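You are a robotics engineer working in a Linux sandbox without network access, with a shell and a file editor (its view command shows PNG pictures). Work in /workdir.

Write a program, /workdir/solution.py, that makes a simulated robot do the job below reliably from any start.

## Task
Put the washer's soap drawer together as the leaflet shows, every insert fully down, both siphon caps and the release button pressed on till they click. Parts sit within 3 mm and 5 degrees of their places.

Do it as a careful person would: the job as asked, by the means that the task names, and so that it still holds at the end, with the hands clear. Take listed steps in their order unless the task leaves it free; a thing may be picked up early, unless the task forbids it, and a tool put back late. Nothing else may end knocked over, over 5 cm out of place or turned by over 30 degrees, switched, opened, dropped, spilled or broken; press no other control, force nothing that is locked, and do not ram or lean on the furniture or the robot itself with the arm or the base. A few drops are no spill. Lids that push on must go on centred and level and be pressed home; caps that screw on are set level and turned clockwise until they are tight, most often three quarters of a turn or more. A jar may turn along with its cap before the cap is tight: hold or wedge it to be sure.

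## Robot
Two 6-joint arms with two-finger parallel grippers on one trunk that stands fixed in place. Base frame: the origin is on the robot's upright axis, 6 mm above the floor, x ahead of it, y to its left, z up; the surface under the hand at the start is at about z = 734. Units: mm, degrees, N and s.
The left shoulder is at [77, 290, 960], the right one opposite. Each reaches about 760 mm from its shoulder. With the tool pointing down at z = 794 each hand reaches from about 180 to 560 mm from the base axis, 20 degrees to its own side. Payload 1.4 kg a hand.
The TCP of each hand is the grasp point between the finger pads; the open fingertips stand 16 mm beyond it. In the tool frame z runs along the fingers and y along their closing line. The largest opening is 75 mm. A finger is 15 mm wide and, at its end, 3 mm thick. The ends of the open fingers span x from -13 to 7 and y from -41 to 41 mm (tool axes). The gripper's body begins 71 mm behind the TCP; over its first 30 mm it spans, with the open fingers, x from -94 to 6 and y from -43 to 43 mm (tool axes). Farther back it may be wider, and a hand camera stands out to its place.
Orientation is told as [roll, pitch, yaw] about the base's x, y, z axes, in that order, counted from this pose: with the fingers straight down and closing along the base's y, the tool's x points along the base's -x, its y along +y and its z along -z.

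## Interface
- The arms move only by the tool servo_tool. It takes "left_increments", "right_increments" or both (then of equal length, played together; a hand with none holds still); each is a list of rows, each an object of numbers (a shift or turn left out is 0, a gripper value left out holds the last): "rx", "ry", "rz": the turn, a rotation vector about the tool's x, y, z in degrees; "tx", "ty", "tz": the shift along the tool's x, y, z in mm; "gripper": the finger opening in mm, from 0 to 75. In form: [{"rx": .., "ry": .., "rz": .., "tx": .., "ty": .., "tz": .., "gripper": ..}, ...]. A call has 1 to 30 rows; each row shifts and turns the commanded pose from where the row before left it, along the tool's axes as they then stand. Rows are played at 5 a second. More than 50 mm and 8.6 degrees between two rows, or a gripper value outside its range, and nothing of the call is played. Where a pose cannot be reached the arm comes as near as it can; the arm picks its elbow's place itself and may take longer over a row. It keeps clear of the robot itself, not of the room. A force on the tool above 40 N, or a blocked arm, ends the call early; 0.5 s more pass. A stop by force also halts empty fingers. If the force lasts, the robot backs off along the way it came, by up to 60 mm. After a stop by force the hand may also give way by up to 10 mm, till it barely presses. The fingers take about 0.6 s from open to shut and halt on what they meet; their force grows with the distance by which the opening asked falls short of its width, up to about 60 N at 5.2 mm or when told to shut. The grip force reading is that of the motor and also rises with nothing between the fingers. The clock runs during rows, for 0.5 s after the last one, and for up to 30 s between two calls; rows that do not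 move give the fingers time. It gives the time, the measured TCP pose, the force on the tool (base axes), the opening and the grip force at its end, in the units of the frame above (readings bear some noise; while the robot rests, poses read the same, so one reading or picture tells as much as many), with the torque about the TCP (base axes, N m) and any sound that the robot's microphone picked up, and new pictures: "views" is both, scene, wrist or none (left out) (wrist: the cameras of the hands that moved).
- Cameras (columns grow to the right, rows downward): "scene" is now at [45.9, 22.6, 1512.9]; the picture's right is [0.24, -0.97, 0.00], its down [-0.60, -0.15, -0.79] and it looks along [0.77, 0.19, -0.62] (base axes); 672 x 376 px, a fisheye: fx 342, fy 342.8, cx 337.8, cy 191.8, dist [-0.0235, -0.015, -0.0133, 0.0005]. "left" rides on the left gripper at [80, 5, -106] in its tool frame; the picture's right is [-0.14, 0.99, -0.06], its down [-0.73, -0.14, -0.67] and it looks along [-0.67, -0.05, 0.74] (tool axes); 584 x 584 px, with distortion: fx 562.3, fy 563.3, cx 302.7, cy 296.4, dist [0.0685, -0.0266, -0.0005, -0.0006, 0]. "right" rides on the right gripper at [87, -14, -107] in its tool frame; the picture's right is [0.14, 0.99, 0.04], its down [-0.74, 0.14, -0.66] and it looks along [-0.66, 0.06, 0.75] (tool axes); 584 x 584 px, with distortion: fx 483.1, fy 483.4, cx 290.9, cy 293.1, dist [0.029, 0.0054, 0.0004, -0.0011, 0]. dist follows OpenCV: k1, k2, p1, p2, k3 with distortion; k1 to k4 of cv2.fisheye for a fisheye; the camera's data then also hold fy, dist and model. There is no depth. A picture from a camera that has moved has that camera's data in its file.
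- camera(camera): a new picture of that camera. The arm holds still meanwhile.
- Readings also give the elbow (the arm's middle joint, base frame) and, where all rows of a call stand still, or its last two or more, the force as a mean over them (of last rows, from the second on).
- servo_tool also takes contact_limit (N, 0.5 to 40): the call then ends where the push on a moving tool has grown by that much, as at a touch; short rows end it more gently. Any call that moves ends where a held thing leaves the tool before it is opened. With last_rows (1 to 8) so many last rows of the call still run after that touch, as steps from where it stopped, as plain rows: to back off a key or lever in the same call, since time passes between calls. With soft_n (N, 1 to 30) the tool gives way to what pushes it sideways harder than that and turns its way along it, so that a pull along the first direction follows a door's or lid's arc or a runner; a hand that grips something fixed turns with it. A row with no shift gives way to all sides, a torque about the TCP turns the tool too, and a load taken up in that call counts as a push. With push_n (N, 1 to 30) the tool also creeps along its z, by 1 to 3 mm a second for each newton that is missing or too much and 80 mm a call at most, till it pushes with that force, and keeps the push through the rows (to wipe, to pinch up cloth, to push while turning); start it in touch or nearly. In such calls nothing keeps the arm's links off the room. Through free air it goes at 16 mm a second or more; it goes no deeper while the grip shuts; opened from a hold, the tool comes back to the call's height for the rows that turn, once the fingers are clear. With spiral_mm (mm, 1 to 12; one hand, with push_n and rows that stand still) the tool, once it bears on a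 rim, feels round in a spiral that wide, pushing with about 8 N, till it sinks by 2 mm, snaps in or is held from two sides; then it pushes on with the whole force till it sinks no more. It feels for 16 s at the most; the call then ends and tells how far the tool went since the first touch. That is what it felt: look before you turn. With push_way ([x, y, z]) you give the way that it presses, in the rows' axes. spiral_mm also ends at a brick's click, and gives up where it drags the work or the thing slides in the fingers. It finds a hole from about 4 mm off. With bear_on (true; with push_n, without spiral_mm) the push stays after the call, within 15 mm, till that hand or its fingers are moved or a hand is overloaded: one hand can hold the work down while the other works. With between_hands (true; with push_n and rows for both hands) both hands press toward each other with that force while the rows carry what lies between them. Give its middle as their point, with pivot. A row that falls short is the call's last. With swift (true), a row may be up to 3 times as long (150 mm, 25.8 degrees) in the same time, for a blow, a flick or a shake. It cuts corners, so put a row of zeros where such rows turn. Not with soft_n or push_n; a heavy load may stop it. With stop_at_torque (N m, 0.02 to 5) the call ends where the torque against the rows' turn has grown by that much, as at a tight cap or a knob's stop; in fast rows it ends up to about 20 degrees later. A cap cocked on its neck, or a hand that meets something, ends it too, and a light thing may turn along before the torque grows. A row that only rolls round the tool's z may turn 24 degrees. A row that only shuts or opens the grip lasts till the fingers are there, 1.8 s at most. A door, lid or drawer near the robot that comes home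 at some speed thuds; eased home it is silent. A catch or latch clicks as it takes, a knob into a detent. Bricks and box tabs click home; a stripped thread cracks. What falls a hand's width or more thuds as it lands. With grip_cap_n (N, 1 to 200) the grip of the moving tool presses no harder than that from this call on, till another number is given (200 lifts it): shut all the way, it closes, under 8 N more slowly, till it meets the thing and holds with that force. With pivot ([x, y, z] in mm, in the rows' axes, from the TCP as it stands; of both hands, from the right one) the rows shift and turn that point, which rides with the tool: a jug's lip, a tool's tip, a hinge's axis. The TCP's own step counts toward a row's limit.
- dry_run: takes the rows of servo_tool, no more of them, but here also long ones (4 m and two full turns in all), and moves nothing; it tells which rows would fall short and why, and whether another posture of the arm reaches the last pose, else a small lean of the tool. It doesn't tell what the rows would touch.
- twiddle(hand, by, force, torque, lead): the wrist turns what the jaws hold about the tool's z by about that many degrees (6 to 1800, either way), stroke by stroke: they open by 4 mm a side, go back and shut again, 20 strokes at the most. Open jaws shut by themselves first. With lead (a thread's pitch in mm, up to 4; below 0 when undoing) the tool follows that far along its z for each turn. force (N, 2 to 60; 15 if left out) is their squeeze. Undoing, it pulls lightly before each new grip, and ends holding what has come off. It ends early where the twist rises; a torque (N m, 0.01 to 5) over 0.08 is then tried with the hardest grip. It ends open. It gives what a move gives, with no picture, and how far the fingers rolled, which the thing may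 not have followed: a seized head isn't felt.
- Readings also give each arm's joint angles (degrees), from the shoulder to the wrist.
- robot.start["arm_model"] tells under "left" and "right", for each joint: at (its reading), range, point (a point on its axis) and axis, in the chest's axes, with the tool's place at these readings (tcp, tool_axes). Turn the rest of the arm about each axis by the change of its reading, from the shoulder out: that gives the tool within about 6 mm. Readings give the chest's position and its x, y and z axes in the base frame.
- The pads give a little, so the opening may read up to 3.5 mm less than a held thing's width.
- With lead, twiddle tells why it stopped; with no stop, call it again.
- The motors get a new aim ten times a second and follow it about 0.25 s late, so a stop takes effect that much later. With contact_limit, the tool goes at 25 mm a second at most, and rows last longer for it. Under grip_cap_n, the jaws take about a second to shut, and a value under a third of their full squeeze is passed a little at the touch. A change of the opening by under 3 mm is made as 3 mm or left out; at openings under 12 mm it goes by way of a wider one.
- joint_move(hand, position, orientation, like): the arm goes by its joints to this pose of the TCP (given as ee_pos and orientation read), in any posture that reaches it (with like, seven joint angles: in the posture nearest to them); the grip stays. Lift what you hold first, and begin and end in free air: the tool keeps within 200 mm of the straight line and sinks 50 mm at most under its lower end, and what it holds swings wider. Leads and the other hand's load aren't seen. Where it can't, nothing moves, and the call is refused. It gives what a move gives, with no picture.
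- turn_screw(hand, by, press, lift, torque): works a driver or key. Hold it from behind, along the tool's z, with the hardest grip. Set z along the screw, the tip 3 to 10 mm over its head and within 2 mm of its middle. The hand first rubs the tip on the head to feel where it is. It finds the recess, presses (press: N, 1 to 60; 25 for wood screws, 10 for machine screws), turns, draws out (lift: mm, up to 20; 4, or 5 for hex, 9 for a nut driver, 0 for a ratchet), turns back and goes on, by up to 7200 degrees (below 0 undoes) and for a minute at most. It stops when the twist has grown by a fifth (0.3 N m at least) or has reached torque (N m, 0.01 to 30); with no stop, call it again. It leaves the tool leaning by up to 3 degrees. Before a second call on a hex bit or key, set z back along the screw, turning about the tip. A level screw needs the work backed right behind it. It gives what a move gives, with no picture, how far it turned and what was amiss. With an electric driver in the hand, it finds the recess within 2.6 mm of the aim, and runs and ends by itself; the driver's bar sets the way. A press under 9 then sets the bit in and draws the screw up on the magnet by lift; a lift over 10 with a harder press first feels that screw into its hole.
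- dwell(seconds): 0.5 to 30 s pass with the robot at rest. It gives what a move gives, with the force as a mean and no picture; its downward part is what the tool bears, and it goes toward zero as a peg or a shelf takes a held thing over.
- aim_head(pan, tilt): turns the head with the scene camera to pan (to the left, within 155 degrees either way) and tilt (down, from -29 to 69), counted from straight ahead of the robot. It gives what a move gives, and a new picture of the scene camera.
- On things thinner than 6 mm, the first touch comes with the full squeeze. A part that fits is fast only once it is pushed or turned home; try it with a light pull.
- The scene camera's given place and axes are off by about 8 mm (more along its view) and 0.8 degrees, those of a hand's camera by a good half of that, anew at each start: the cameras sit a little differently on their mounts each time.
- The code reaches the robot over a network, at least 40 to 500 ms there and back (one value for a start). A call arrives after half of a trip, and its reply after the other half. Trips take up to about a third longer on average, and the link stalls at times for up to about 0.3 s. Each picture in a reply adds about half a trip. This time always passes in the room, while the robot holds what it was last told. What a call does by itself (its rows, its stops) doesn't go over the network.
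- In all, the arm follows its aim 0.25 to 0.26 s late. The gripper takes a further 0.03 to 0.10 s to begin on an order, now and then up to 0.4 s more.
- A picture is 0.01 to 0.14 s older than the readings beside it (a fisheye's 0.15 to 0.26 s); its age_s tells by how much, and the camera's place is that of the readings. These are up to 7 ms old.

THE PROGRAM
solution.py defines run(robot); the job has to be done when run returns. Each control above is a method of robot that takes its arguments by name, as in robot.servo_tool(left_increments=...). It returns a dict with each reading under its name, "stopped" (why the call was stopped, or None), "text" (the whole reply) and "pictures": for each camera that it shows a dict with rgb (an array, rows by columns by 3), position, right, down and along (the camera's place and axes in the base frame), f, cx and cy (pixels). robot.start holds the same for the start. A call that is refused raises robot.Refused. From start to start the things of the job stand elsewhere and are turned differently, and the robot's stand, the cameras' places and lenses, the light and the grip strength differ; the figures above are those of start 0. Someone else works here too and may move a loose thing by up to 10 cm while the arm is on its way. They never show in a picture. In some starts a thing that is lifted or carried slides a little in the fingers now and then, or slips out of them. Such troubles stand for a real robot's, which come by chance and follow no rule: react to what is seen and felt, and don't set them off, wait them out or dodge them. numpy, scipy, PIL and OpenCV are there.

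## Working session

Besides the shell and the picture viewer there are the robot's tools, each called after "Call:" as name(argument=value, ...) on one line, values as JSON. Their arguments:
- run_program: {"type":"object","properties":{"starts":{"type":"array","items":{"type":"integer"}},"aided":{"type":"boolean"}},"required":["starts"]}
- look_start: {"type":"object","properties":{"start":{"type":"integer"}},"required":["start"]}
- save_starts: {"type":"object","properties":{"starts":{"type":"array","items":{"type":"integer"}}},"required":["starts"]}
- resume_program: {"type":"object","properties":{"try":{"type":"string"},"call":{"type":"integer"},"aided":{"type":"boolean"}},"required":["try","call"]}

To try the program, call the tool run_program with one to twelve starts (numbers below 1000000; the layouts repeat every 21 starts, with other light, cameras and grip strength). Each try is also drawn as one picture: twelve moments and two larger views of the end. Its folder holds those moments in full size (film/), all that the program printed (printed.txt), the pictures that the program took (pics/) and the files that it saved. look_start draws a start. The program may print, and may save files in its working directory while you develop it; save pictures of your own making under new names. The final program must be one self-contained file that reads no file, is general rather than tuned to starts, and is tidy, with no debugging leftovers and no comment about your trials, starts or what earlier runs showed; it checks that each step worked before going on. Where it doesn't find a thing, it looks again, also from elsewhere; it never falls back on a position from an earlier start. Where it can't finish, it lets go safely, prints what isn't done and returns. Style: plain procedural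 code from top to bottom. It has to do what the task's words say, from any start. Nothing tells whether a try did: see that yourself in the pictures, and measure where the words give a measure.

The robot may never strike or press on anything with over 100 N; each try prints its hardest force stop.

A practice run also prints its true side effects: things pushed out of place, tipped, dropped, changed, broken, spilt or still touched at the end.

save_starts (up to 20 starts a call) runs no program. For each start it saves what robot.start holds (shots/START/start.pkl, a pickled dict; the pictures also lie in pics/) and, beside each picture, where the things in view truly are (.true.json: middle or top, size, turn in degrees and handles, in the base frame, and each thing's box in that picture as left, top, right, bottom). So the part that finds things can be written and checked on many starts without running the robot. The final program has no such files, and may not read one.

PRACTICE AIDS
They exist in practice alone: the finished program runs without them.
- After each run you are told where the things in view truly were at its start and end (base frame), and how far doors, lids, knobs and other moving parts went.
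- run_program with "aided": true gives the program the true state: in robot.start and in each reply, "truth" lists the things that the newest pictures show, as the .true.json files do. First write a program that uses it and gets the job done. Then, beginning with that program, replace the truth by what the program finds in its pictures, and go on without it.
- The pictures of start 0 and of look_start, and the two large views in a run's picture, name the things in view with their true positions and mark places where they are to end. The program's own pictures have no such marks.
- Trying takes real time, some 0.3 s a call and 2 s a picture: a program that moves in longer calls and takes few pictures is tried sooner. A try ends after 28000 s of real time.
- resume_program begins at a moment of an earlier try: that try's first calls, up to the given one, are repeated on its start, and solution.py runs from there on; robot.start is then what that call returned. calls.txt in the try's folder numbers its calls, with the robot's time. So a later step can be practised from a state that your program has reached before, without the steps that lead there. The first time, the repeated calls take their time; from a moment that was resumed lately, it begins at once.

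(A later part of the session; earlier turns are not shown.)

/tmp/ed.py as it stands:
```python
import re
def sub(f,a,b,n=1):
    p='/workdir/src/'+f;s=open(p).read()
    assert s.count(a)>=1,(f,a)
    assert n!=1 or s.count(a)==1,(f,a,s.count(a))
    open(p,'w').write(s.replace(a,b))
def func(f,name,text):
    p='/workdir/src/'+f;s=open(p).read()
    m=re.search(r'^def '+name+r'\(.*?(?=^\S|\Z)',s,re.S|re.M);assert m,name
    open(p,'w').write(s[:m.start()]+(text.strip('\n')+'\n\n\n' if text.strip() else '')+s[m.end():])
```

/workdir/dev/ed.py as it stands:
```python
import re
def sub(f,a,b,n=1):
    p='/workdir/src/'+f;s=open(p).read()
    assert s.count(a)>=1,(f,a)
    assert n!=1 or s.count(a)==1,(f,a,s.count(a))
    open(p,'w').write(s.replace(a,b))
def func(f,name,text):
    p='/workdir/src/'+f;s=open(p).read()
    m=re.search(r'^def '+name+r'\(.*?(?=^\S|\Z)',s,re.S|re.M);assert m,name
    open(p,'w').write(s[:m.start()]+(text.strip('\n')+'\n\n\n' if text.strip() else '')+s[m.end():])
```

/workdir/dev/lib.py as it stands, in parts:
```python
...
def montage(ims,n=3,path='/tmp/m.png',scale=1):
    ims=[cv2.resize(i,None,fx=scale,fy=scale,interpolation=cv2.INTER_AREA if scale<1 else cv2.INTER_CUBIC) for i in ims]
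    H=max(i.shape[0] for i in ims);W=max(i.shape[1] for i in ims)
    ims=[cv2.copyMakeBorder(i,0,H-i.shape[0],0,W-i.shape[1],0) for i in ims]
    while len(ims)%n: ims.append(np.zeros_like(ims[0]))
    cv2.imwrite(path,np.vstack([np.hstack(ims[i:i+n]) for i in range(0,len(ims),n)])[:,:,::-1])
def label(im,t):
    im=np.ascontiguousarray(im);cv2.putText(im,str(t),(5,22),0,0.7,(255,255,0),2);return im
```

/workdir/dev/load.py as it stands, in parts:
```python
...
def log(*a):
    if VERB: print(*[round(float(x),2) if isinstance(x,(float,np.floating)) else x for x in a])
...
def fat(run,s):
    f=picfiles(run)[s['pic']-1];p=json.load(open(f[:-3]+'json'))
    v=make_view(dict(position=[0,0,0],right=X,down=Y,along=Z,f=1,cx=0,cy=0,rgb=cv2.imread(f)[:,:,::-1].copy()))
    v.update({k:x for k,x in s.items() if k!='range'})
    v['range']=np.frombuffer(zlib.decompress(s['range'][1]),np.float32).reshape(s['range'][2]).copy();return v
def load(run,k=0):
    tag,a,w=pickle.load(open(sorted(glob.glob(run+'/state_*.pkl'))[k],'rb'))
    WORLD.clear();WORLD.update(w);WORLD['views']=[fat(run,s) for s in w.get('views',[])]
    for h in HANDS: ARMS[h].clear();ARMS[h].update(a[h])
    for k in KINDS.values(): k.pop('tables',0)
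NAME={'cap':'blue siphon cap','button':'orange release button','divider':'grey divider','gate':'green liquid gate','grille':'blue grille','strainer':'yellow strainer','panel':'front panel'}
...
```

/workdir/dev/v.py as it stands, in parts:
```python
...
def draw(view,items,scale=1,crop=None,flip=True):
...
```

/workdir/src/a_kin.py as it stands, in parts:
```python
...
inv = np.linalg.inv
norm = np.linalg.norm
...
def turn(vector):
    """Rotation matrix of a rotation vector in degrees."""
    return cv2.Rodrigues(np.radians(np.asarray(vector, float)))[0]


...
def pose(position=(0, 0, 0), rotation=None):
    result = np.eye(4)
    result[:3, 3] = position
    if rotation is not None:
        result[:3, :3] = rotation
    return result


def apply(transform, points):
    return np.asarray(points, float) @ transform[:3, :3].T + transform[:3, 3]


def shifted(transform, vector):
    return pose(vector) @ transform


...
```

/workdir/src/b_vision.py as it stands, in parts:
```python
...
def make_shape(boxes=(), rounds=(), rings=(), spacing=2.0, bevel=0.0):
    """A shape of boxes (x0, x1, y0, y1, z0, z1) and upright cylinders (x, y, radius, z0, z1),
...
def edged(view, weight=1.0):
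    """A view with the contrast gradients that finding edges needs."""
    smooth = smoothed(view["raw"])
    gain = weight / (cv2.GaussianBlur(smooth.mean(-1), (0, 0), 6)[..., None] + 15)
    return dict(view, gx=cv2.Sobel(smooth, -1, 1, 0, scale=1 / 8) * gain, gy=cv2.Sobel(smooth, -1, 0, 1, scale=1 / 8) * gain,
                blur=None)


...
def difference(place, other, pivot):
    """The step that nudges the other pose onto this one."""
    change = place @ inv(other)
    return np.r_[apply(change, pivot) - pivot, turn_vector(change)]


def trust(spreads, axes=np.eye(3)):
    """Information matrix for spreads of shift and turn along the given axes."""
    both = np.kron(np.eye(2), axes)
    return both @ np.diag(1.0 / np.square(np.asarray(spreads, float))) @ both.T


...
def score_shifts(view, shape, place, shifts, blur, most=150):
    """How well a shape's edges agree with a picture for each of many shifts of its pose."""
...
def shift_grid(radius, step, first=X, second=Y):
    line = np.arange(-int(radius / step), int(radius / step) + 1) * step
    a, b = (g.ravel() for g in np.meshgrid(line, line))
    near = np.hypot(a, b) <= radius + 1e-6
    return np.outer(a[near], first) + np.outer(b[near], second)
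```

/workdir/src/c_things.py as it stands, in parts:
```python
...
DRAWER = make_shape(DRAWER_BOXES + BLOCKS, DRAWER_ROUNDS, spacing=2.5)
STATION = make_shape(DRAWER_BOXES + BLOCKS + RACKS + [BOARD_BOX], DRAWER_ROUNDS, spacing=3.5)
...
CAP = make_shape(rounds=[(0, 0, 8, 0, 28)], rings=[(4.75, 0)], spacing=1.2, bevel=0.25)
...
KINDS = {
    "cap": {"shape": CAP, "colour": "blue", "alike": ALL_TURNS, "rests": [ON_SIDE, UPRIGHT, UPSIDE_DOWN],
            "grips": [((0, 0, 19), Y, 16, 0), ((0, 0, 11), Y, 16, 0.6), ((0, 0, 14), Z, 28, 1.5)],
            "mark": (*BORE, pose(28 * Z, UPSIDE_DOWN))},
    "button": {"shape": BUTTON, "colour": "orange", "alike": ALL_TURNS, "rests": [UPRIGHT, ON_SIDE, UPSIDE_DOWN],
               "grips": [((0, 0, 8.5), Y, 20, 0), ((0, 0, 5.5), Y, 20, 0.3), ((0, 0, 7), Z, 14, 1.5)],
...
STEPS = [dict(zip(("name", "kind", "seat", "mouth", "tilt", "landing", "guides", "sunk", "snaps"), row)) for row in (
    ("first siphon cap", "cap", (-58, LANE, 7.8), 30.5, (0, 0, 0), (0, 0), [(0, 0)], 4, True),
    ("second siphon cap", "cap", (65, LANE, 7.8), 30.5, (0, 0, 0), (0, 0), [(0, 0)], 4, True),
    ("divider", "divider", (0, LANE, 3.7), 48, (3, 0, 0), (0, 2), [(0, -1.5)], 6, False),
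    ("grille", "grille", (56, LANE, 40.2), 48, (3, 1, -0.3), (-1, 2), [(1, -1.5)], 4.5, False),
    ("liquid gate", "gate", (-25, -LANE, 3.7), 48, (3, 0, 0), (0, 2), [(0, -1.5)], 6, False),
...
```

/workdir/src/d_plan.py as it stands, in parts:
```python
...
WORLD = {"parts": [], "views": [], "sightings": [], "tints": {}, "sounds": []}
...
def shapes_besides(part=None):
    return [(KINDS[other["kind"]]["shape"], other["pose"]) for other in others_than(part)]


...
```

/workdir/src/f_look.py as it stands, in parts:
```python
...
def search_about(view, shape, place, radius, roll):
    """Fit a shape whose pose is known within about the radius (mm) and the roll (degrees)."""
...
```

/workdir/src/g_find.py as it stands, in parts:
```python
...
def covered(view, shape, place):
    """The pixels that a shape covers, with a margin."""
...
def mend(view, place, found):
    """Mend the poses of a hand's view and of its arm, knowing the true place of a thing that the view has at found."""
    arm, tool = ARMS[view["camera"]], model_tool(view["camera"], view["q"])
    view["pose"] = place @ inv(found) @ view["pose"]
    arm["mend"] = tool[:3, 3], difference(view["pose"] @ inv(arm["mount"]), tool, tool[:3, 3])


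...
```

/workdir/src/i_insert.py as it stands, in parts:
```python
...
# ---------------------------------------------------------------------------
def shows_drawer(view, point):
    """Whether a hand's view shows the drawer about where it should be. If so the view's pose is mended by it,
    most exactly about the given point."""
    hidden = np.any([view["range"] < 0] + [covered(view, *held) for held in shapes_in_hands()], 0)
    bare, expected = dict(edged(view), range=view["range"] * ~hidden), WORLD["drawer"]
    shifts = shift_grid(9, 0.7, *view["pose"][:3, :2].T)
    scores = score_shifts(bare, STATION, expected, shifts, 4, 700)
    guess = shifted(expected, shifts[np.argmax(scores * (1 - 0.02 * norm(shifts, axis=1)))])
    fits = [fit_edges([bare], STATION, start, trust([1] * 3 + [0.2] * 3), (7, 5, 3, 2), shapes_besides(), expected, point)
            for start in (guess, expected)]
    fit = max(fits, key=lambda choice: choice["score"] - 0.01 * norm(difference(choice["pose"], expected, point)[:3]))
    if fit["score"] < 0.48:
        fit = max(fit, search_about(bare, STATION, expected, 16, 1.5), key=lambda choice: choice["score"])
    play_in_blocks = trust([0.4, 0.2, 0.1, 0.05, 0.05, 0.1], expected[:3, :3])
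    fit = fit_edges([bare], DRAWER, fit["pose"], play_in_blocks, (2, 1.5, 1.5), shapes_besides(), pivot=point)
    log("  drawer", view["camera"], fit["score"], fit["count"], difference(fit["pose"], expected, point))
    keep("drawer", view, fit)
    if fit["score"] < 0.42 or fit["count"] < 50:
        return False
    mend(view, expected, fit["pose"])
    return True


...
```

View /tmp/m.png

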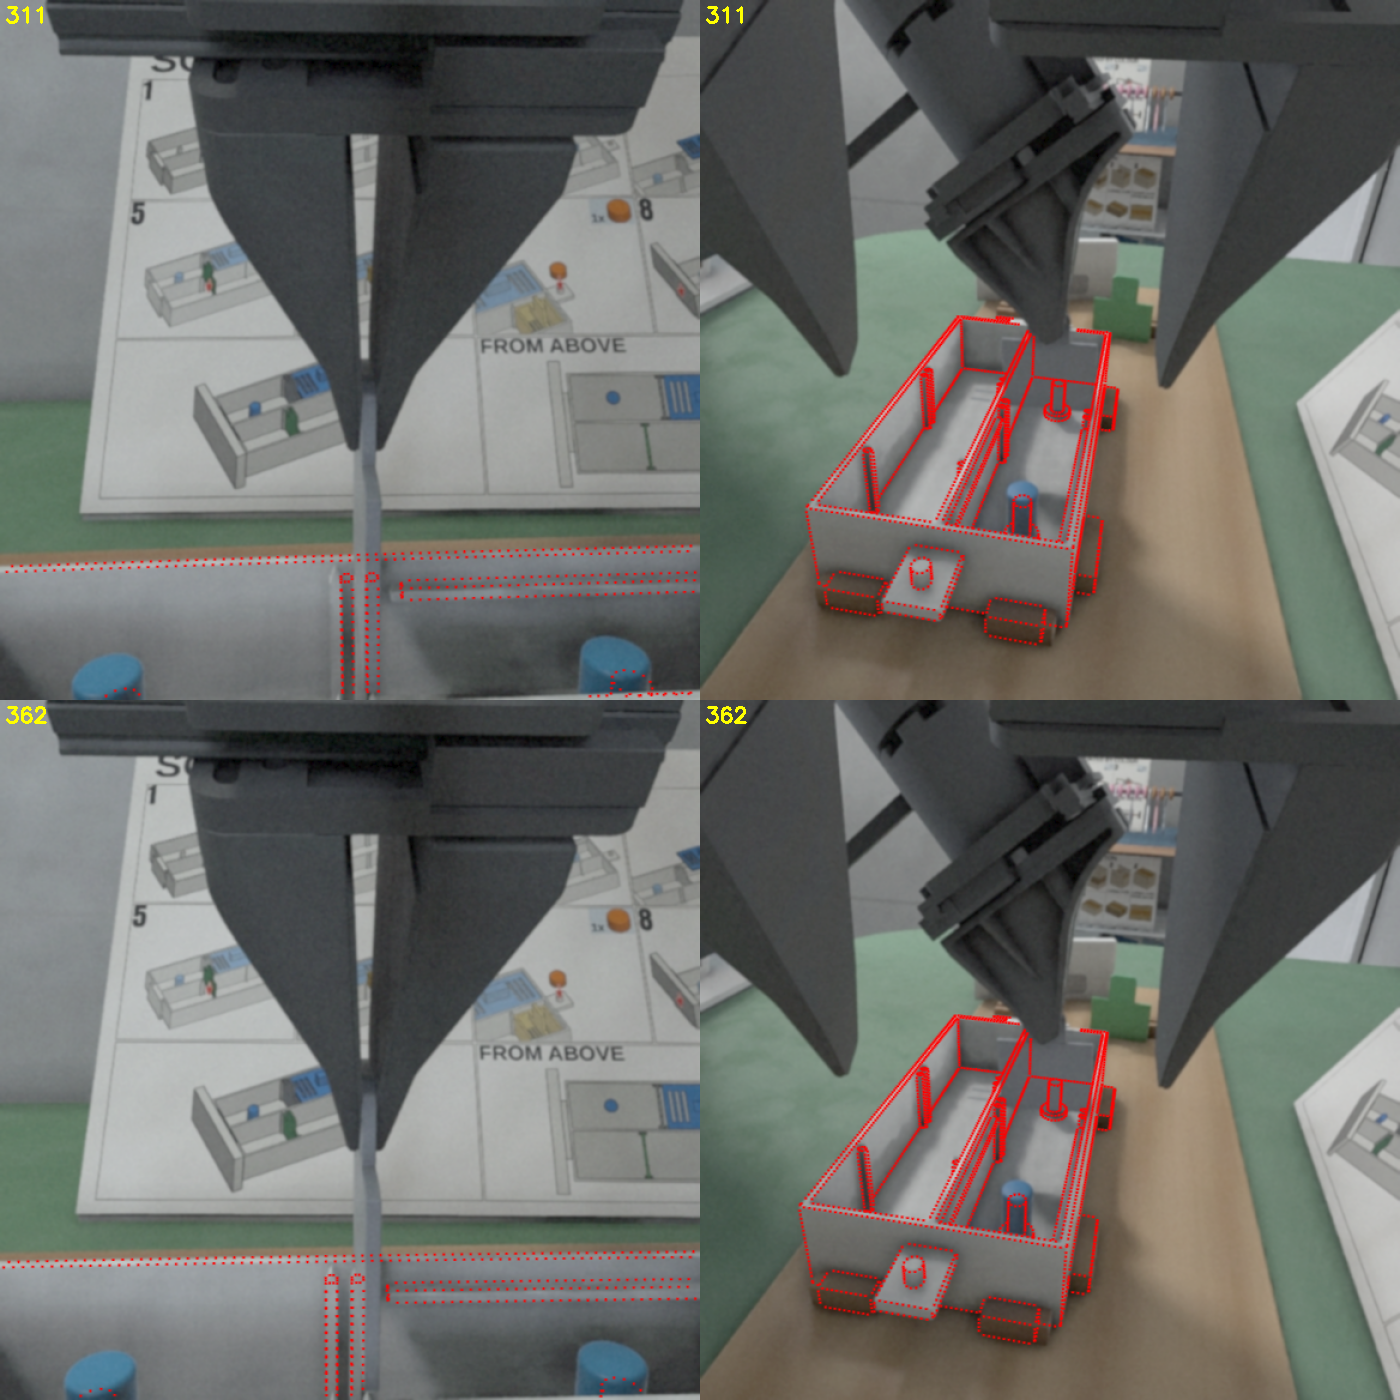

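```bash
cd /workdir && sed -n 1,104p src/b_vision.py; sed -n 134,279p src/b_vision.py
```

```text
# ---------------------------------------------------------------------------
# Seeing: fitting the edges of a known shape to pictures
# ---------------------------------------------------------------------------
FAR = 9999.0


def inside(shape, points):
    """Which points, given in the shape's own frame, lie in its material."""
    p = points[..., None, :]
    boxes, rounds = shape["boxes"], shape["rounds"]
    in_box = ((p > boxes[:, ::2]) & (p < boxes[:, 1::2])).all(-1).any(-1)
    in_round = ((norm(p[..., :2] - rounds[:, :2], axis=-1) < rounds[:, 2])
                & (p[..., 2] > rounds[:, 3]) & (p[..., 2] < rounds[:, 4])).any(-1)
    return in_box | in_round


def make_shape(boxes=(), rounds=(), rings=(), spacing=2.0, bevel=0.0):
    """A shape of boxes (x0, x1, y0, y1, z0, z1) and upright cylinders (x, y, radius, z0, z1),
    with points and directions along its edges. Rings (radius, z) are the mouths of bores.
    Rounded edges are seen further in by up to the bevel."""
    shape = {"boxes": np.array(boxes, float).reshape(-1, 6), "rounds": np.array(rounds, float).reshape(-1, 5)}
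    points, tangents = [], []
    for box in shape["boxes"].reshape(-1, 3, 2):
        for along in range(3):
            a, b = (along + 1) % 3, (along + 2) % 3
            length = box[along, 1] - box[along, 0]
            count = max(2, int(length / spacing))
            for u in box[a]:
                for v in box[b]:
                    line = np.zeros((count, 3))
                    line[:, along] = box[along, 0] + (np.arange(count) + 1) * length / (count + 1)
                    line[:, a], line[:, b] = u, v
                    filled = sum(inside(shape, line + 0.05 * (i * np.eye(3)[a] + j * np.eye(3)[b])).astype(int)
                                 for i in (-1, 1) for j in (-1, 1))
                    points += list(line[filled % 2 == 1])
                    tangents += [np.eye(3)[along]] * int((filled % 2 == 1).sum())
    circles = [(x, y, r, z) for x, y, r, *ends in rounds for z in ends] + [(0, 0, r, z) for r, z in rings]
    for x, y, r, z in circles:
        for a in np.linspace(0, 2 * np.pi, max(12, int(2 * np.pi * r / spacing)), endpoint=False):
            points.append((x + r * np.cos(a), y + r * np.sin(a), z))
            tangents.append((-np.sin(a), np.cos(a), 0))
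    low, high = np.min(points, 0), np.max(points, 0)
    cloud = np.random.default_rng(0).uniform(low, high, (400, 3))
    ways = np.array(list(np.ndindex(3, 3, 3))) - 1.0
    inward = unit(inside(shape, np.array(points)[:, None] + 0.1 * ways) @ ways)
    return dict(shape, points=np.array(points), tangents=np.array(tangents), insets=bevel * inward,
                middle=(low + high) / 2, size=high - low, filling=cloud[inside(shape, cloud)][:60])


def blocked(shape, eye, points, grow=-0.08):
    """Which sight lines from the eye to the points pass through the shape (all in its own frame)."""
    rays = points - eye
    rays = np.where(np.abs(rays) < 1e-9, 1e-9, rays)[:, None]
    boxes, rounds = shape["boxes"], shape["rounds"]
    a, b = (boxes[:, ::2] - grow - eye) / rays, (boxes[:, 1::2] + grow - eye) / rays
    enter, leave = np.minimum(a, b).max(-1), np.maximum(a, b).min(-1)
    hit = (np.maximum(enter, 0) < np.minimum(leave, 1)).any(-1)
    if len(rounds):
        offset = eye[:2] - rounds[:, :2]
        square = (rays[..., :2] ** 2).sum(-1)
        middle = -(rays[..., :2] * offset).sum(-1) / square
        half = np.sqrt(np.maximum(middle ** 2 - ((offset ** 2).sum(-1) - (rounds[:, 2] + grow) ** 2) / square, 0))
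        a, b = (rounds[:, 3] - grow - eye[2]) / rays[..., 2], (rounds[:, 4] + grow - eye[2]) / rays[..., 2]
        enter = np.maximum(middle - half, np.minimum(a, b))
        leave = np.minimum(middle + half, np.maximum(a, b))
        hit |= (np.maximum(enter, 0) < np.minimum(leave, 1)).any(-1)
    return hit


def outline(shape, eye):
    """The edge points of a shape, and their directions, that an eye in the shape's frame sees."""
    points, tangents = [shape["points"]], [shape["tangents"]]
    for x, y, r, z0, z1 in shape["rounds"]:
        towards = np.arctan2(eye[1] - y, eye[0] - x)
        spread = np.arccos(min(1, r / max(np.hypot(eye[0] - x, eye[1] - y), 1e-6)))
        heights = np.linspace(z0, z1, int((z1 - z0) / 1.5) + 2)[1:-1]
        for a in (towards - spread, towards + spread):
            points.append(np.outer(heights, Z) + (x + r * np.cos(a), y + r * np.sin(a), 0))
            tangents.append(np.tile(Z, (len(heights), 1)))
    points, tangents = np.vstack(points), np.vstack(tangents)
    seen = ~blocked(shape, eye, points)
    across = unit(np.cross(shape["points"] - eye, shape["tangents"]))
    square_on = np.abs((unit(shape["insets"]) * across).sum(1, keepdims=True))
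    points[:len(across)] += shape["insets"] * np.minimum(np.abs(square_on - 0.7) / 0.3, 1)
    return points[seen], tangents[seen]


def smoothed(rgb):
    return cv2.GaussianBlur(rgb.astype(np.float32), (0, 0), 0.9)


def make_view(picture):
    """A picture with its lens, its pose and how far each pixel can see."""
    axes = np.array([picture["right"], picture["down"], picture["along"]], float).T
    return {"pose": pose(picture["position"], Rotation.from_matrix(axes).as_matrix()),
            "focal": np.array([picture["f"], picture.get("fy", picture["f"])]),
            "centre": np.array([picture["cx"], picture["cy"]]),
            "dist": np.array(picture.get("dist", np.zeros(5)), float),
            "fisheye": picture.get("model") == "fisheye",
            "raw": picture["rgb"],
            "rgb": (smoothed(picture["rgb"]) + 0.5).astype(np.uint8),
            "range": np.pad(np.full(np.subtract(picture["rgb"].shape[:2], 6), FAR, np.float32), 3)}



def at_height(view, pixels, height):
    lines, eye = sight_lines(view, pixels), view["pose"][:3, 3]
    return eye + lines * (height - eye[2]) / np.minimum(lines[:, 2:], -1e-3)


def pick_pixels(image, pixels):
    """Nearest-pixel values; beyond the picture those of its border."""
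    columns = np.clip(pixels[..., 0] + 0.5, 0, image.shape[1] - 1).astype(int)
    rows = np.clip(pixels[..., 1] + 0.5, 0, image.shape[0] - 1).astype(int)
    return image[rows, columns]


def in_sight(view, points, screens=()):
    """Which points show in the picture, clear of the arms and of the screens (shape, pose)."""
    seen = pick_pixels(view["range"], project(view, points)) > norm(points - view["pose"][:3, 3], axis=-1)
    for shape, place in screens:
        back = inv(place)
        seen &= ~blocked(shape, apply(back, view["pose"][:3, 3]), apply(back, points), 0.3)
    return seen


def edge_normals(view, points, tangents):
    """Pixels of edge points, the edges' normals there, and which edges are not seen end on."""
    pixels = project(view, points)
    along = project(view, points + 0.5 * tangents) - pixels
    broad = np.abs((unit(points - view["pose"][:3, 3]) * tangents).sum(-1)) < 0.97
    return pixels, unit(along)[:, ::-1] * (1, -1), broad


def clearness(across, along):
    """How clearly the gradients across and along a line show it as an edge, from 0 to 1."""
    clear = np.maximum(across - 0.8 * along - 0.002, 0)
    return clear / (clear + 0.012)


def edge_strength(gx, gy, nx, ny):
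    return clearness(np.sqrt(((gx * nx + gy * ny) ** 2).mean(-1)), np.sqrt(((gx * ny - gy * nx) ** 2).mean(-1)))


def match_edges(view, shape, place, reach, screens=()):
    """For each visible edge point, the best picture edge within reach (pixels) across it."""
    own, tangents = outline(shape, apply(inv(place), view["pose"][:3, 3]))
    points = apply(place, own)
    pixels, normals, broad = edge_normals(view, points, tangents @ place[:3, :3].T)
    keep = broad & in_sight(view, points, screens)
    own, pixels, normals = own[keep], pixels[keep], normals[keep]
    if not len(own):
        return own, pixels, normals, np.zeros(0), np.zeros(0)
    steps = np.arange(-np.ceil(2 * reach) - 2, np.ceil(2 * reach) + 3)
    grid = (pixels[:, None] + steps[:, None] * normals[:, None]).astype(np.float32)
    aside = (1.5 * normals[:, None, ::-1] * (1, -1)).astype(np.float32)
    gx, gy = (sum(cv2.remap(view[g], grid + s * aside, None, cv2.INTER_LINEAR) for s in (-1, 0, 1)) / 3
              for g in ("gx", "gy"))
    profile = edge_strength(gx, gy, normals[:, None, :1], normals[:, None, 1:])
    before, here, after = profile[:, :-2], profile[:, 1:-1], profile[:, 2:]
    merit = here * ((here >= before) & (here > after)) * np.exp(-0.5 * (steps[1:-1] / reach) ** 2)
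    best = np.arange(len(own)), merit.argmax(1)
    bend = np.minimum(before[best] - 2 * here[best] + after[best], -1e-6)
    offset = steps[1:-1][best[1]] + np.clip(0.5 * (before[best] - after[best]) / bend, -0.5, 0.5)
    return own, pixels + offset[:, None] * normals, normals, here[best] * (merit[best] > 0.02), offset


def nudged(place, step, pivot):
    """A pose shifted by step[:3] and turned by step[3:] about the pivot."""
    rotation = turn(step[3:])
    return pose(pivot + step[:3] - rotation @ pivot, rotation) @ place


def difference(place, other, pivot):
    """The step that nudges the other pose onto this one."""
    change = place @ inv(other)
    return np.r_[apply(change, pivot) - pivot, turn_vector(change)]


def trust(spreads, axes=np.eye(3)):
    """Information matrix for spreads of shift and turn along the given axes."""
    both = np.kron(np.eye(2), axes)
    return both @ np.diag(1.0 / np.square(np.asarray(spreads, float))) @ both.T


def fit_edges(views, shape, place, belief, reaches=(5, 3, 2, 1.5, 1.5), screens=(), expected=None, pivot=None):
    """Move a shape till its edges lie on those of the pictures, held to the expected pose by the belief.
    Gives the pose, the share of its visible edges that the pictures confirm, their number,
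    and the information that they give about the pose."""
    expected = place if expected is None else expected
    pivot = apply(expected, shape["points"].mean(0)) if pivot is None else pivot
    information = np.zeros((6, 6))
    for reach in reaches:
        matches = [match_edges(view, shape, place, reach, screens) for view in views]
        for _ in range(3):
            information, pull = np.zeros((6, 6)), -belief @ difference(place, expected, pivot)
            for view, (own, found, normals, strength, _) in zip(views, matches):
                points = apply(place, own)
                pixels = project(view, points)
                slope = np.stack([((project(view, points + 0.1 * e) - pixels) * normals).sum(1) * 10
                                  for e in np.eye(3)], 1)
                slope = np.c_[slope, np.radians(np.cross(points - pivot, slope))]
                miss = ((found - pixels) * normals).sum(1)
                weight = 0.5 * strength / (1 + (miss / (0.7 * reach)) ** 2) ** 2
                information += slope.T @ (slope * weight[:, None])
                pull += slope.T @ (weight * miss)
            place = nudged(place, np.linalg.solve(information + belief, pull), pivot)
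    checks = [match_edges(view, shape, place, 1.5, screens)[3:] for view in views]
    agreement = np.concatenate([strength * np.exp(-0.5 * (offset / 1.2) ** 2) for strength, offset in checks])
    return {"pose": place, "score": agreement.sum() / (len(agreement) + 5), "count": len(agreement),
            "information": information, "pivot": pivot}


def edge_maps(view, blur):
    """Edge strength for eight directions, smeared over about so many pixels, above the local average."""
    if view["blur"] != blur:
        gx, gy, free = view["gx"], view["gy"], view["range"] == FAR
        xx, xy, yy = (cv2.transform(product, np.full((1, 3), 1 / 3)) for product in (gx * gx, gx * gy, gy * gy))
        across = [np.sqrt(np.abs(c * c * xx + 2 * c * s * xy + s * s * yy))
                  for c, s in (turn(Z * 22.5 * i)[:2, 0].tolist() for i in range(8))]
        spot, maps = cv2.getStructuringElement(cv2.MORPH_ELLIPSE, (2 * (blur // 2) + 1,) * 2), []
        for i in range(8):
            wide = cv2.GaussianBlur(cv2.dilate(clearness(across[i], across[i - 4]) * free, spot), (0, 0), 0.5 * blur)
            maps.append((120 * (wide - 0.5 * cv2.blur(wide, (41, 41))) * free).astype(np.int8))
        view.update(blur=blur, maps=np.stack(maps, -1))
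    return view["maps"]


def score_shifts(view, shape, place, shifts, blur, most=150):
    """How well a shape's edges agree with a picture for each of many shifts of its pose."""
    own, tangents = outline(shape, apply(inv(place), view["pose"][:3, 3]))
    some = np.linspace(0, len(own) - 1, min(most, len(own))).astype(int)
    points = apply(place, own[some])
    _, normals, broad = edge_normals(view, points, tangents[some] @ place[:3, :3].T)
    bins = np.round(np.arctan2(normals[broad, 1], normals[broad, 0]) * 8 / np.pi).astype(int) % 8
    maps, sums = edge_maps(view, blur), []
    for batch in batches(shifts, 200):
        pixels = project(view, points[broad] + batch[:, None])
        pixels = np.clip(pixels + 0.5, 0, (maps.shape[1] - 1, maps.shape[0] - 1)).astype(int)
        sums.append(maps[pixels[..., 1], pixels[..., 0], bins].sum(1))
    return np.concatenate(sums) / (120 * max(len(bins), 1))


def shift_grid(radius, step, first=X, second=Y):
    line = np.arange(-int(radius / step), int(radius / step) + 1) * step
    a, b = (g.ravel() for g in np.meshgrid(line, line))
    near = np.hypot(a, b) <= radius + 1e-6
    return np.outer(a[near], first) + np.outer(b[near], second)
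```

```bash
cd /workdir && python - <<'EOF'
exec(open('dev/ed.py').read())
func('i_insert.py','shows_drawer','''
def with_caps(shape, spacing):
    """The drawer's shape with the caps that are on its tubes by now."""
    done = sum(part["kind"] == "cap" for part in WORLD["parts"] if part.get("done"))
    caps = [CAP["rounds"][0] + (x, y, 0, z, z) for x, y, z in (step["seat"] for step in STEPS[:done])]
    return make_shape(shape["boxes"], list(shape["rounds"]) + caps, spacing=spacing)


def shows_drawer(view, point):
    """Whether a hand's view shows the drawer about where it should be. If so the view's pose is mended by it,
    most exactly about the given point."""
    hidden = np.any([view["range"] < 0] + [covered(view, *held) for held in shapes_in_hands()], 0)
    bare, expected = dict(edged(view), range=view["range"] * ~hidden), WORLD["drawer"]
    station, screens = with_caps(STATION, 3.5), [(shape, place) for shape, place in shapes_besides() if shape is not CAP]
    shifts = shift_grid(9, 0.7, *view["pose"][:3, :2].T)
    scores = score_shifts(bare, station, expected, shifts, 4, 700)
    guess = shifted(expected, shifts[np.argmax(scores * (1 - 0.02 * norm(shifts, axis=1)))])
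    # One rib's edges can pass for the next one's.
    starts = [expected] + [shifted(guess, along * expected[:3, 0]) for along in (0, -3.5, 3.5)]
    fits = [fit_edges([bare], station, start, trust([1] * 3 + [0.2] * 3), (7, 5, 3, 2), screens, expected, point)
            for start in starts]
    fit = max(fits, key=lambda choice: choice["score"] - 0.01 * norm(difference(choice["pose"], expected, point)[:3]))
    if fit["score"] < 0.48:
        fit = max(fit, search_about(bare, station, expected, 16, 1.5), key=lambda choice: choice["score"])
    play_in_blocks = trust([0.4, 0.2, 0.1, 0.05, 0.05, 0.1], expected[:3, :3])
    fit = fit_edges([bare], with_caps(DRAWER, 2.5), fit["pose"], play_in_blocks, (2, 1.5, 1.5), screens, pivot=point)
    log("  drawer", view["camera"], fit["score"], fit["count"], difference(fit["pose"], expected, point))
    keep("drawer", view, fit)
    if fit["score"] < 0.42 or fit["count"] < 50:
        return False
    mend(view, expected, fit["pose"])
    return True
''')
EOF
cat > dev/rd.py <<'EOF'
"""rd.py runs... : redo kept drawer fits with the present code; compare the held part's x, y with truth"""
exec(open('/workdir/dev/load.py').read())
VERB=0;OUT=[]
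def keep(*a): OUT.append(a)
E=[];KI=os.environ.get('K','divider').split(',')
_fe=fit_edges;FITS=[]
def fit_edges(*a,**k):
    f=_fe(*a,**k);FITS.append(f);return f
for run in sys.argv[1:]:
    try: K=pickle.load(open(run+'/kept.pkl','rb'));load(run,-1);R=pickle.load(open(run+'/replies.pkl','rb'))
    except Exception: continue
    for i,k in enumerate(K):
        if k[0]!='drawer' or (i and K[i-1][0]=='drawer' and K[i-1][1]==k[1]): continue
        t=[x for x in K[i:i+3] if x[0]=='track' and x[1]==k[1]]
        if not t or t[0][2] not in KI or t[0][9] is None: continue
        t=t[0];WORLD['parts'],WORLD['drawer']=t[-2],t[-1];v=fat(run,k[2]);S=KINDS[t[2]]['shape']
        cam_mended=t[3][0]['pose']
        if t[3][0]['pic']!=v['pic']: continue
        held=v['pose']@inv(cam_mended)@t[4]['pose']
        def shapes_in_hands(): return [(S,held)]
        T={x['name']:x for r in R[k[1]-2:k[1]] for x in r[3].get('truth') or [] if x['name']!=NAME['cap'] or x['centre'][2]>WORLD['board'][2,3]+35}
        if NAME[t[2]] not in T or 'soap drawer' not in T: continue
        d=T['soap drawer'];true=apply(inv(pose(d['centre'],turn(Z*d['yaw']))@pose((-11.5,0,-24))),T[NAME[t[2]]]['centre'])
        OUT.clear();FITS.clear();shows_drawer(v,k[3]['pivot']);new=OUT[-1][2]
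        e=[apply(inv(f['pose'])@held,S['middle'])-true for f in (k[3],new)];E.append(np.r_[e[0],e[1]])
        if max(norm(e[0][:2]),norm(e[1][:2]))>2.5: print(run[5:],k[1],t[2],k[3]['count'],'%.2f %.2f'%(k[3]['score'],new['score']),e[0],e[1],' '.join('%.1f:%.2f'%((apply(inv(f['pose'])@held,S['middle'])-true)[0],f['score']) for f in FITS[:4]),flush=True)
E=np.array(E);np.set_printoptions(precision=2);print(len(E),'mean',E.mean(0),'sd',E.std(0))
EOF
time python dev/rd.py runs/034_* runs/032_* runs/031_*
```

```text
034_start4015 299 divider 305 0.64 0.64 [-3.7  0.5 -1.9] [-3.7  0.6 -1.9] -3.7:0.69 -0.6:0.69 2.3:0.64 -3.7:0.69
034_start4015 302 divider 305 0.65 0.64 [-3.5 -0.2 -2.4] [-3.5 -0.4 -2.3] -3.5:0.70 -3.5:0.70 -0.4:0.69 -6.8:0.69
034_start4015 311 divider 304 0.61 0.63 [-3.9  0.  -1.4] [-0.9 -2.4 -0.1] -3.9:0.60 -3.9:0.61 -0.8:0.68 -7.0:0.58
034_start4015 318 divider 288 0.65 0.63 [-3.1  0.4 -1.7] [-0.1 -2.6 -0.1] -3.0:0.63 -0.1:0.67 2.8:0.58 -3.1:0.63
034_start4015 324 divider 290 0.64 0.63 [-3.3  0.4 -1.7] [-0.3 -2.6 -0.1] -3.3:0.63 -0.3:0.68 2.5:0.56 -3.3:0.62
034_start4015 330 divider 289 0.64 0.63 [-3.2  0.4 -1.8] [-0.2 -3.   0.1] -3.2:0.62 -0.2:0.67 2.6:0.57 -3.2:0.62
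034_start4015 340 divider 281 0.62 0.62 [-3.8  1.1 -1.9] [-3.8  1.1 -1.9] -3.8:0.68 -3.8:0.68 -0.7:0.68 -6.9:0.68
034_start4015 344 divider 277 0.64 0.64 [-3.6  0.  -1.9] [-3.6  0.  -1.9] -3.6:0.70 -3.6:0.70 -0.5:0.70 -6.8:0.70
034_start4015 356 divider 296 0.66 0.59 [-3.9  0.4 -2.3] [-3.9  0.7 -2.4] -3.9:0.49 -0.9:0.65 2.0:0.59 -3.9:0.63
034_start4015 368 divider 287 0.66 0.58 [-3.2  0.5 -2.3] [-3.1  0.7 -2.4] -3.1:0.64 -0.2:0.65 2.9:0.59 -3.1:0.64
034_start4015 374 divider 321 0.66 0.58 [-0.1  0.8 -1.1] [-3.1  1.1 -1.3] -0.1:0.64 -0.1:0.64 2.8:0.59 -3.1:0.63
034_start4015 398 divider 336 0.58 0.60 [3.  1.  1.4] [-0.2 -3.1  3.7] -0.1:0.62 3.0:0.61 6.8:0.59 -0.1:0.64
034_start4015 420 divider 265 0.65 0.59 [ 0.4 -0.8  0.2] [-0.2 -6.8  3.4] -0.2:0.63 2.5:0.60 5.2:0.57 -0.1:0.65
034_start4016 257 divider 381 0.68 0.69 [-3.7  0.8 -0.5] [-0.3  0.5 -0.3] -0.4:0.55 -0.4:0.68 2.9:0.59 -3.7:0.64
034_start4016 261 divider 365 0.67 0.69 [-3.5  0.8 -0.6] [-0.4  0.1 -0.1] -3.6:0.63 -0.4:0.67 2.6:0.57 -3.6:0.63
034_start4016 267 divider 390 0.66 0.67 [-3.2 -0.3 -1.1] [ 0.  -0.5 -1. ] -3.2:0.45 0.0:0.66 3.1:0.57 -3.2:0.60
034_start4016 274 divider 395 0.66 0.68 [-4.   0.4 -0.9] [-0.9  0.1 -0.8] -4.0:0.61 -0.9:0.68 2.1:0.58 -4.0:0.61
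034_start4016 281 divider 390 0.66 0.69 [-3.7  0.4 -0.9] [-0.6 -0.  -0.7] -3.7:0.61 -0.6:0.68 2.3:0.58 -3.7:0.61
034_start4016 287 divider 394 0.67 0.69 [-3.6 -0.7 -1.3] [-0.5 -1.3 -0.9] -3.6:0.61 -0.5:0.69 2.6:0.59 -3.6:0.61
034_start4016 301 divider 375 0.69 0.69 [-3.3  0.2 -1.3] [-0.2 -0.3 -0.9] -3.3:0.66 -3.3:0.66 -0.2:0.68 -6.8:0.63
034_start4018 262 divider 416 0.57 0.62 [-2.9 -0.6  1.2] [ 0.2 -1.5  1.6] -1.8:0.38 0.1:0.60 0.1:0.60 -2.7:0.53
034_start4018 267 divider 429 0.59 0.62 [-3.3  0.   1.3] [-0.  -1.3  2. ] -3.2:0.54 -0.1:0.60 2.9:0.55 -3.1:0.54
034_start4018 279 divider 412 0.58 0.62 [-3.3 -0.1  1.3] [-0.2 -1.5  2. ] -2.2:0.54 -0.2:0.61 2.4:0.56 -3.3:0.55
032_start2031 286 divider 286 0.69 0.68 [-0.1 -0.7 -0. ] [-3.4 -0.4 -0.2] -3.6:0.32 -0.2:0.67 3.1:0.62 -3.4:0.67
032_start3006 314 divider 685 0.50 0.55 [ 2.3 -1.2  1.7] [-0.6 -1.3  1.8] 0.7:0.29 -0.6:0.58 2.3:0.48 -2.0:0.47
031_start2023 192 divider 198 0.57 0.63 [ 2.8  0.  -1. ] [-0.1  0.6 -1.3] 2.7:0.67 -0.1:0.70 2.7:0.67 -2.9:0.64
031_start2023 197 divider 313 0.56 0.61 [ 3.3  0.9 -1.3] [-0.3  0.9 -1.3] 3.0:0.52 -0.3:0.61 3.1:0.54 -3.3:0.51
146 mean [-0.46  0.05 -0.11 -0.29 -0.23  0.05] sd [1.39 0.49 0.74 0.94 0.93 0.84]
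real	3m6.687s
user	3m2.782s
sys	0m2.443s
```

```bash
cd /workdir && python - <<'EOF'
s=open('dev/rd.py').read()
s=s.replace("        t=[x for x in K[i:i+3]","        if os.environ.get('CALLS') and str(k[1]) not in os.environ['CALLS'].split(','): continue\n        t=[x for x in K[i:i+3]")
s=s.replace("        if max(norm","        if os.environ.get('CALLS'): IMS+=[label(np.ascontiguousarray(draw(dict(v,pose=V0),[(with_caps(DRAWER,2.5),f['pose'])],2)[-330:]),'%d %.2f'%(k[1],f['score'])) for f in FITS[1:3]]\n        if max(norm")
s=s.replace("OUT.clear();","V0=v['pose'].copy();OUT.clear();").replace("E=[];","IMS=[];E=[];")+"if IMS: montage(IMS,1)\n"
open('dev/rd.py','w').write(s)
EOF
CALLS=302,420 python dev/rd.py runs/034_start4015
```

```text
034_start4015 302 divider 305 0.65 0.64 [-3.5 -0.2 -2.4] [-3.5 -0.4 -2.3] -3.5:0.70 -3.5:0.70 -0.4:0.69 -6.8:0.69
034_start4015 420 divider 265 0.65 0.59 [ 0.4 -0.8  0.2] [-0.2 -6.8  3.4] -0.2:0.63 2.5:0.60 5.2:0.57 -0.1:0.65
2 mean [-1.55 -0.5  -1.08 -1.84 -3.59  0.57] sd [1.93 0.25 1.28 1.64 3.21 2.84]
```

View /tmp/m.png

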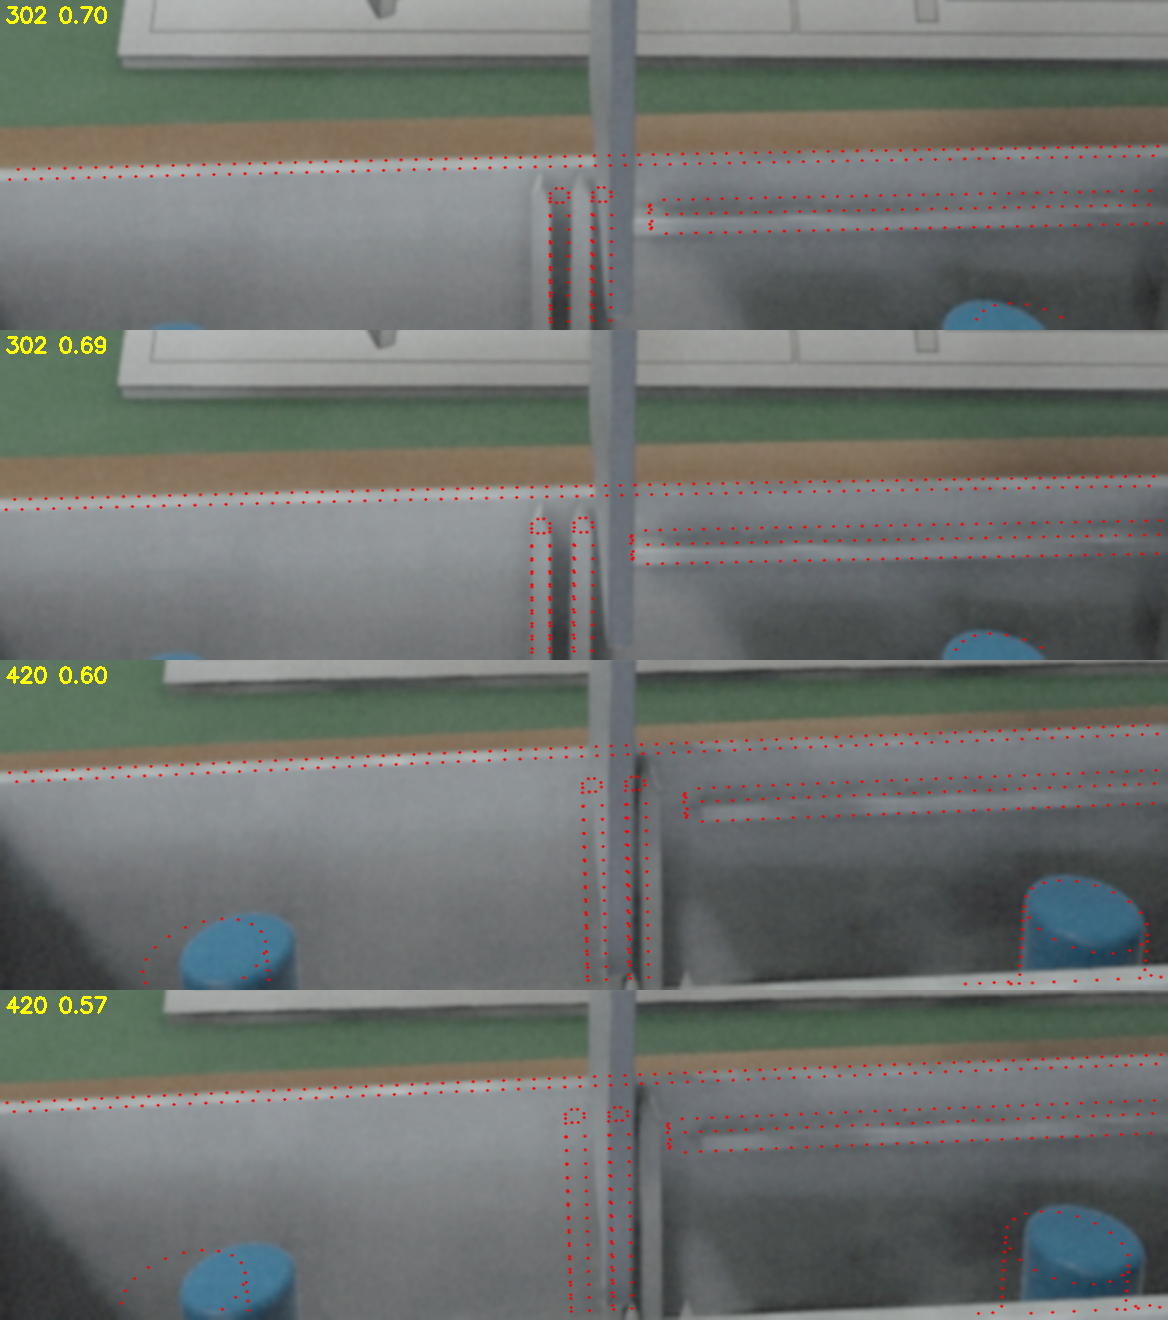

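```bash
cd /workdir && cat > dev/seats.py <<'EOF'
exec(open('/workdir/dev/load.py').read())
A={}
for run in sorted(glob.glob('runs/03[0-4]_*')):
    try: R=pickle.load(open(run+'/replies.pkl','rb'))
    except: continue
    got={}
    for r in R[::-1]:
        T=r[3].get('truth') or [];d=[t for t in T if t['name']=='soap drawer']
        if not d: continue
        D=pose(d[0]['centre'],turn(Z*d[0]['yaw']))@pose((-11.5,0,-24))
        for t in T:
            if t['name'] in NAME.values():
                c=apply(inv(D),t['centre']);n=t['name']+(str(int(c[0]>0)) if 'cap' in t['name'] else '')
                if abs(c[1])<35 and abs(c[0])<135: got.setdefault(n,np.r_[c,t.get('tilt',0)])
    for n,c in got.items(): A.setdefault(n,[]).append(c)
    if '4015' in run: print({n:c.round(1).tolist() for n,c in got.items() if 'cap' in n})
np.set_printoptions(precision=2)
for n,c in A.items(): print(n,len(c),np.median(c,0),np.mean(c,0),np.std(c,0))
EOF
python dev/seats.py; cat runs/034_start4015/pics/419_left.json | tr -d '\n ' | cut -c1-600
```

```text
{'blue siphon cap0': [-57.9, 28.9, 22.0, 0.0], 'blue siphon cap1': [64.7, 29.7, 22.0, 0.0]}
grey divider 44 [ 0.01 29.21 35.    0.  ] [ 0.03 29.24 35.    0.  ] [0.41 0.48 0.   0.  ]
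green liquid gate 44 [-25.09 -29.42  35.     0.  ] [-25.07 -29.36  35.     0.  ] [0.48 0.61 0.   0.  ]
yellow strainer 44 [ 84.98 -29.18  35.     0.  ] [ 84.91 -29.21  35.     0.  ] [0.39 0.46 0.   0.  ]
blue grille 43 [55.63 29.21 52.    0.  ] [55.64 29.22 51.56  0.  ] [0.64 0.49 0.5  0.  ]
front panel 43 [-120.74    0.08   34.      0.  ] [-120.73   -0.73   35.07    0.51] [0.44 3.66 6.93 2.27]
blue siphon cap0 47 [-58.01  29.24  22.     0.  ] [-57.99  29.31  22.11   0.  ] [0.38 0.52 0.31 0.  ]
orange release button 43 [127.78  -0.05  43.     0.  ] [127.98  -0.07  43.12   0.  ] [0.4  0.73 0.32 0.  ]
blue siphon cap1 45 [65.02 29.07 22.    0.  ] [65.49 29.18 21.89  1.98] [ 3.43  0.7   1.52 13.12]cat: runs/034_start4015/pics/419_left.json: No such file or directory
```

```bash
cd /workdir && python - <<'EOF'
s=open('dev/rd.py').read()
s=s.replace("        if max(norm","        C.append((run[5:],k[1],t[2],e[0][0],[((apply(inv(f['pose'])@held,S['middle'])-true)[0],f['score'],f['count'],norm(difference(f['pose'],WORLD['drawer'],f['pivot'])[:3])) for f in FITS[:4]]))\n        if os.environ.get('V') and max(norm").replace("IMS=[];","IMS=[];C=[];")+"pickle.dump(C,open(os.environ.get('O','/tmp/rd.pkl'),'wb'))\n"
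open('dev/rd.py','w').write(s)
EOF
(K=divider O=/tmp/rd1.pkl python dev/rd.py runs/034_* runs/032_* runs/031_* runs/030_* & K=gate O=/tmp/rd2.pkl python dev/rd.py runs/034_* runs/032_* runs/031_* runs/030_*; wait)
cat > dev/rd2.py <<'EOF'
import pickle,sys,numpy as np
C=sum([pickle.load(open(f,'rb')) for f in sys.argv[1:]],[])
print(len(C),'old wrong',sum(abs(c[3])>1.8 for c in C),'no good candidate',sum(min(abs(x[0]) for x in c[4])>1.8 for c in C))
for base in (None,0.45,0.3,0.15,0):
  print(base,end=': ')
  for w in (0,0.002,0.005,0.01):
    bad=[]
    for c in C:
        a=np.array(c[4]);m=(a[:,1] if base is None else (a[:,1]-base)*a[:,2]/a[:,2].mean())-w*a[:,3]
        if abs(a[m.argmax(),0])>1.8: bad.append(c)
    print(len(bad),end=' ')
    if base==0.3 and w==0.002: show=bad
  print()
for c in show: print(c[:3],np.round(c[4],2).tolist())
EOF
python dev/rd2.py /tmp/rd1.pkl /tmp/rd2.pkl
```

```text
144 mean [ 0.22  0.01  0.33  0.22 -0.    0.34] sd [0.43 0.5  0.46 0.43 0.51 0.46]
193 mean [-0.28  0.   -0.05 -0.18 -0.22  0.09] sd [1.32 0.52 0.72 0.87 0.87 0.79]
337 old wrong 26 no good candidate 0
None: 7 5 9 8 
0.45: 1 1 2 7 
0.3: 1 1 1 4 
0.15: 1 1 2 4 
0: 4 4 3 5 
('034_start4019', 279, 'divider') [[-0.31, 0.55, 275.0, 1.95], [-3.37, 0.71, 286.0, 2.99], [0.16, 0.72, 269.0, 3.57], [-5.29, 0.69, 281.0, 4.16]]
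```

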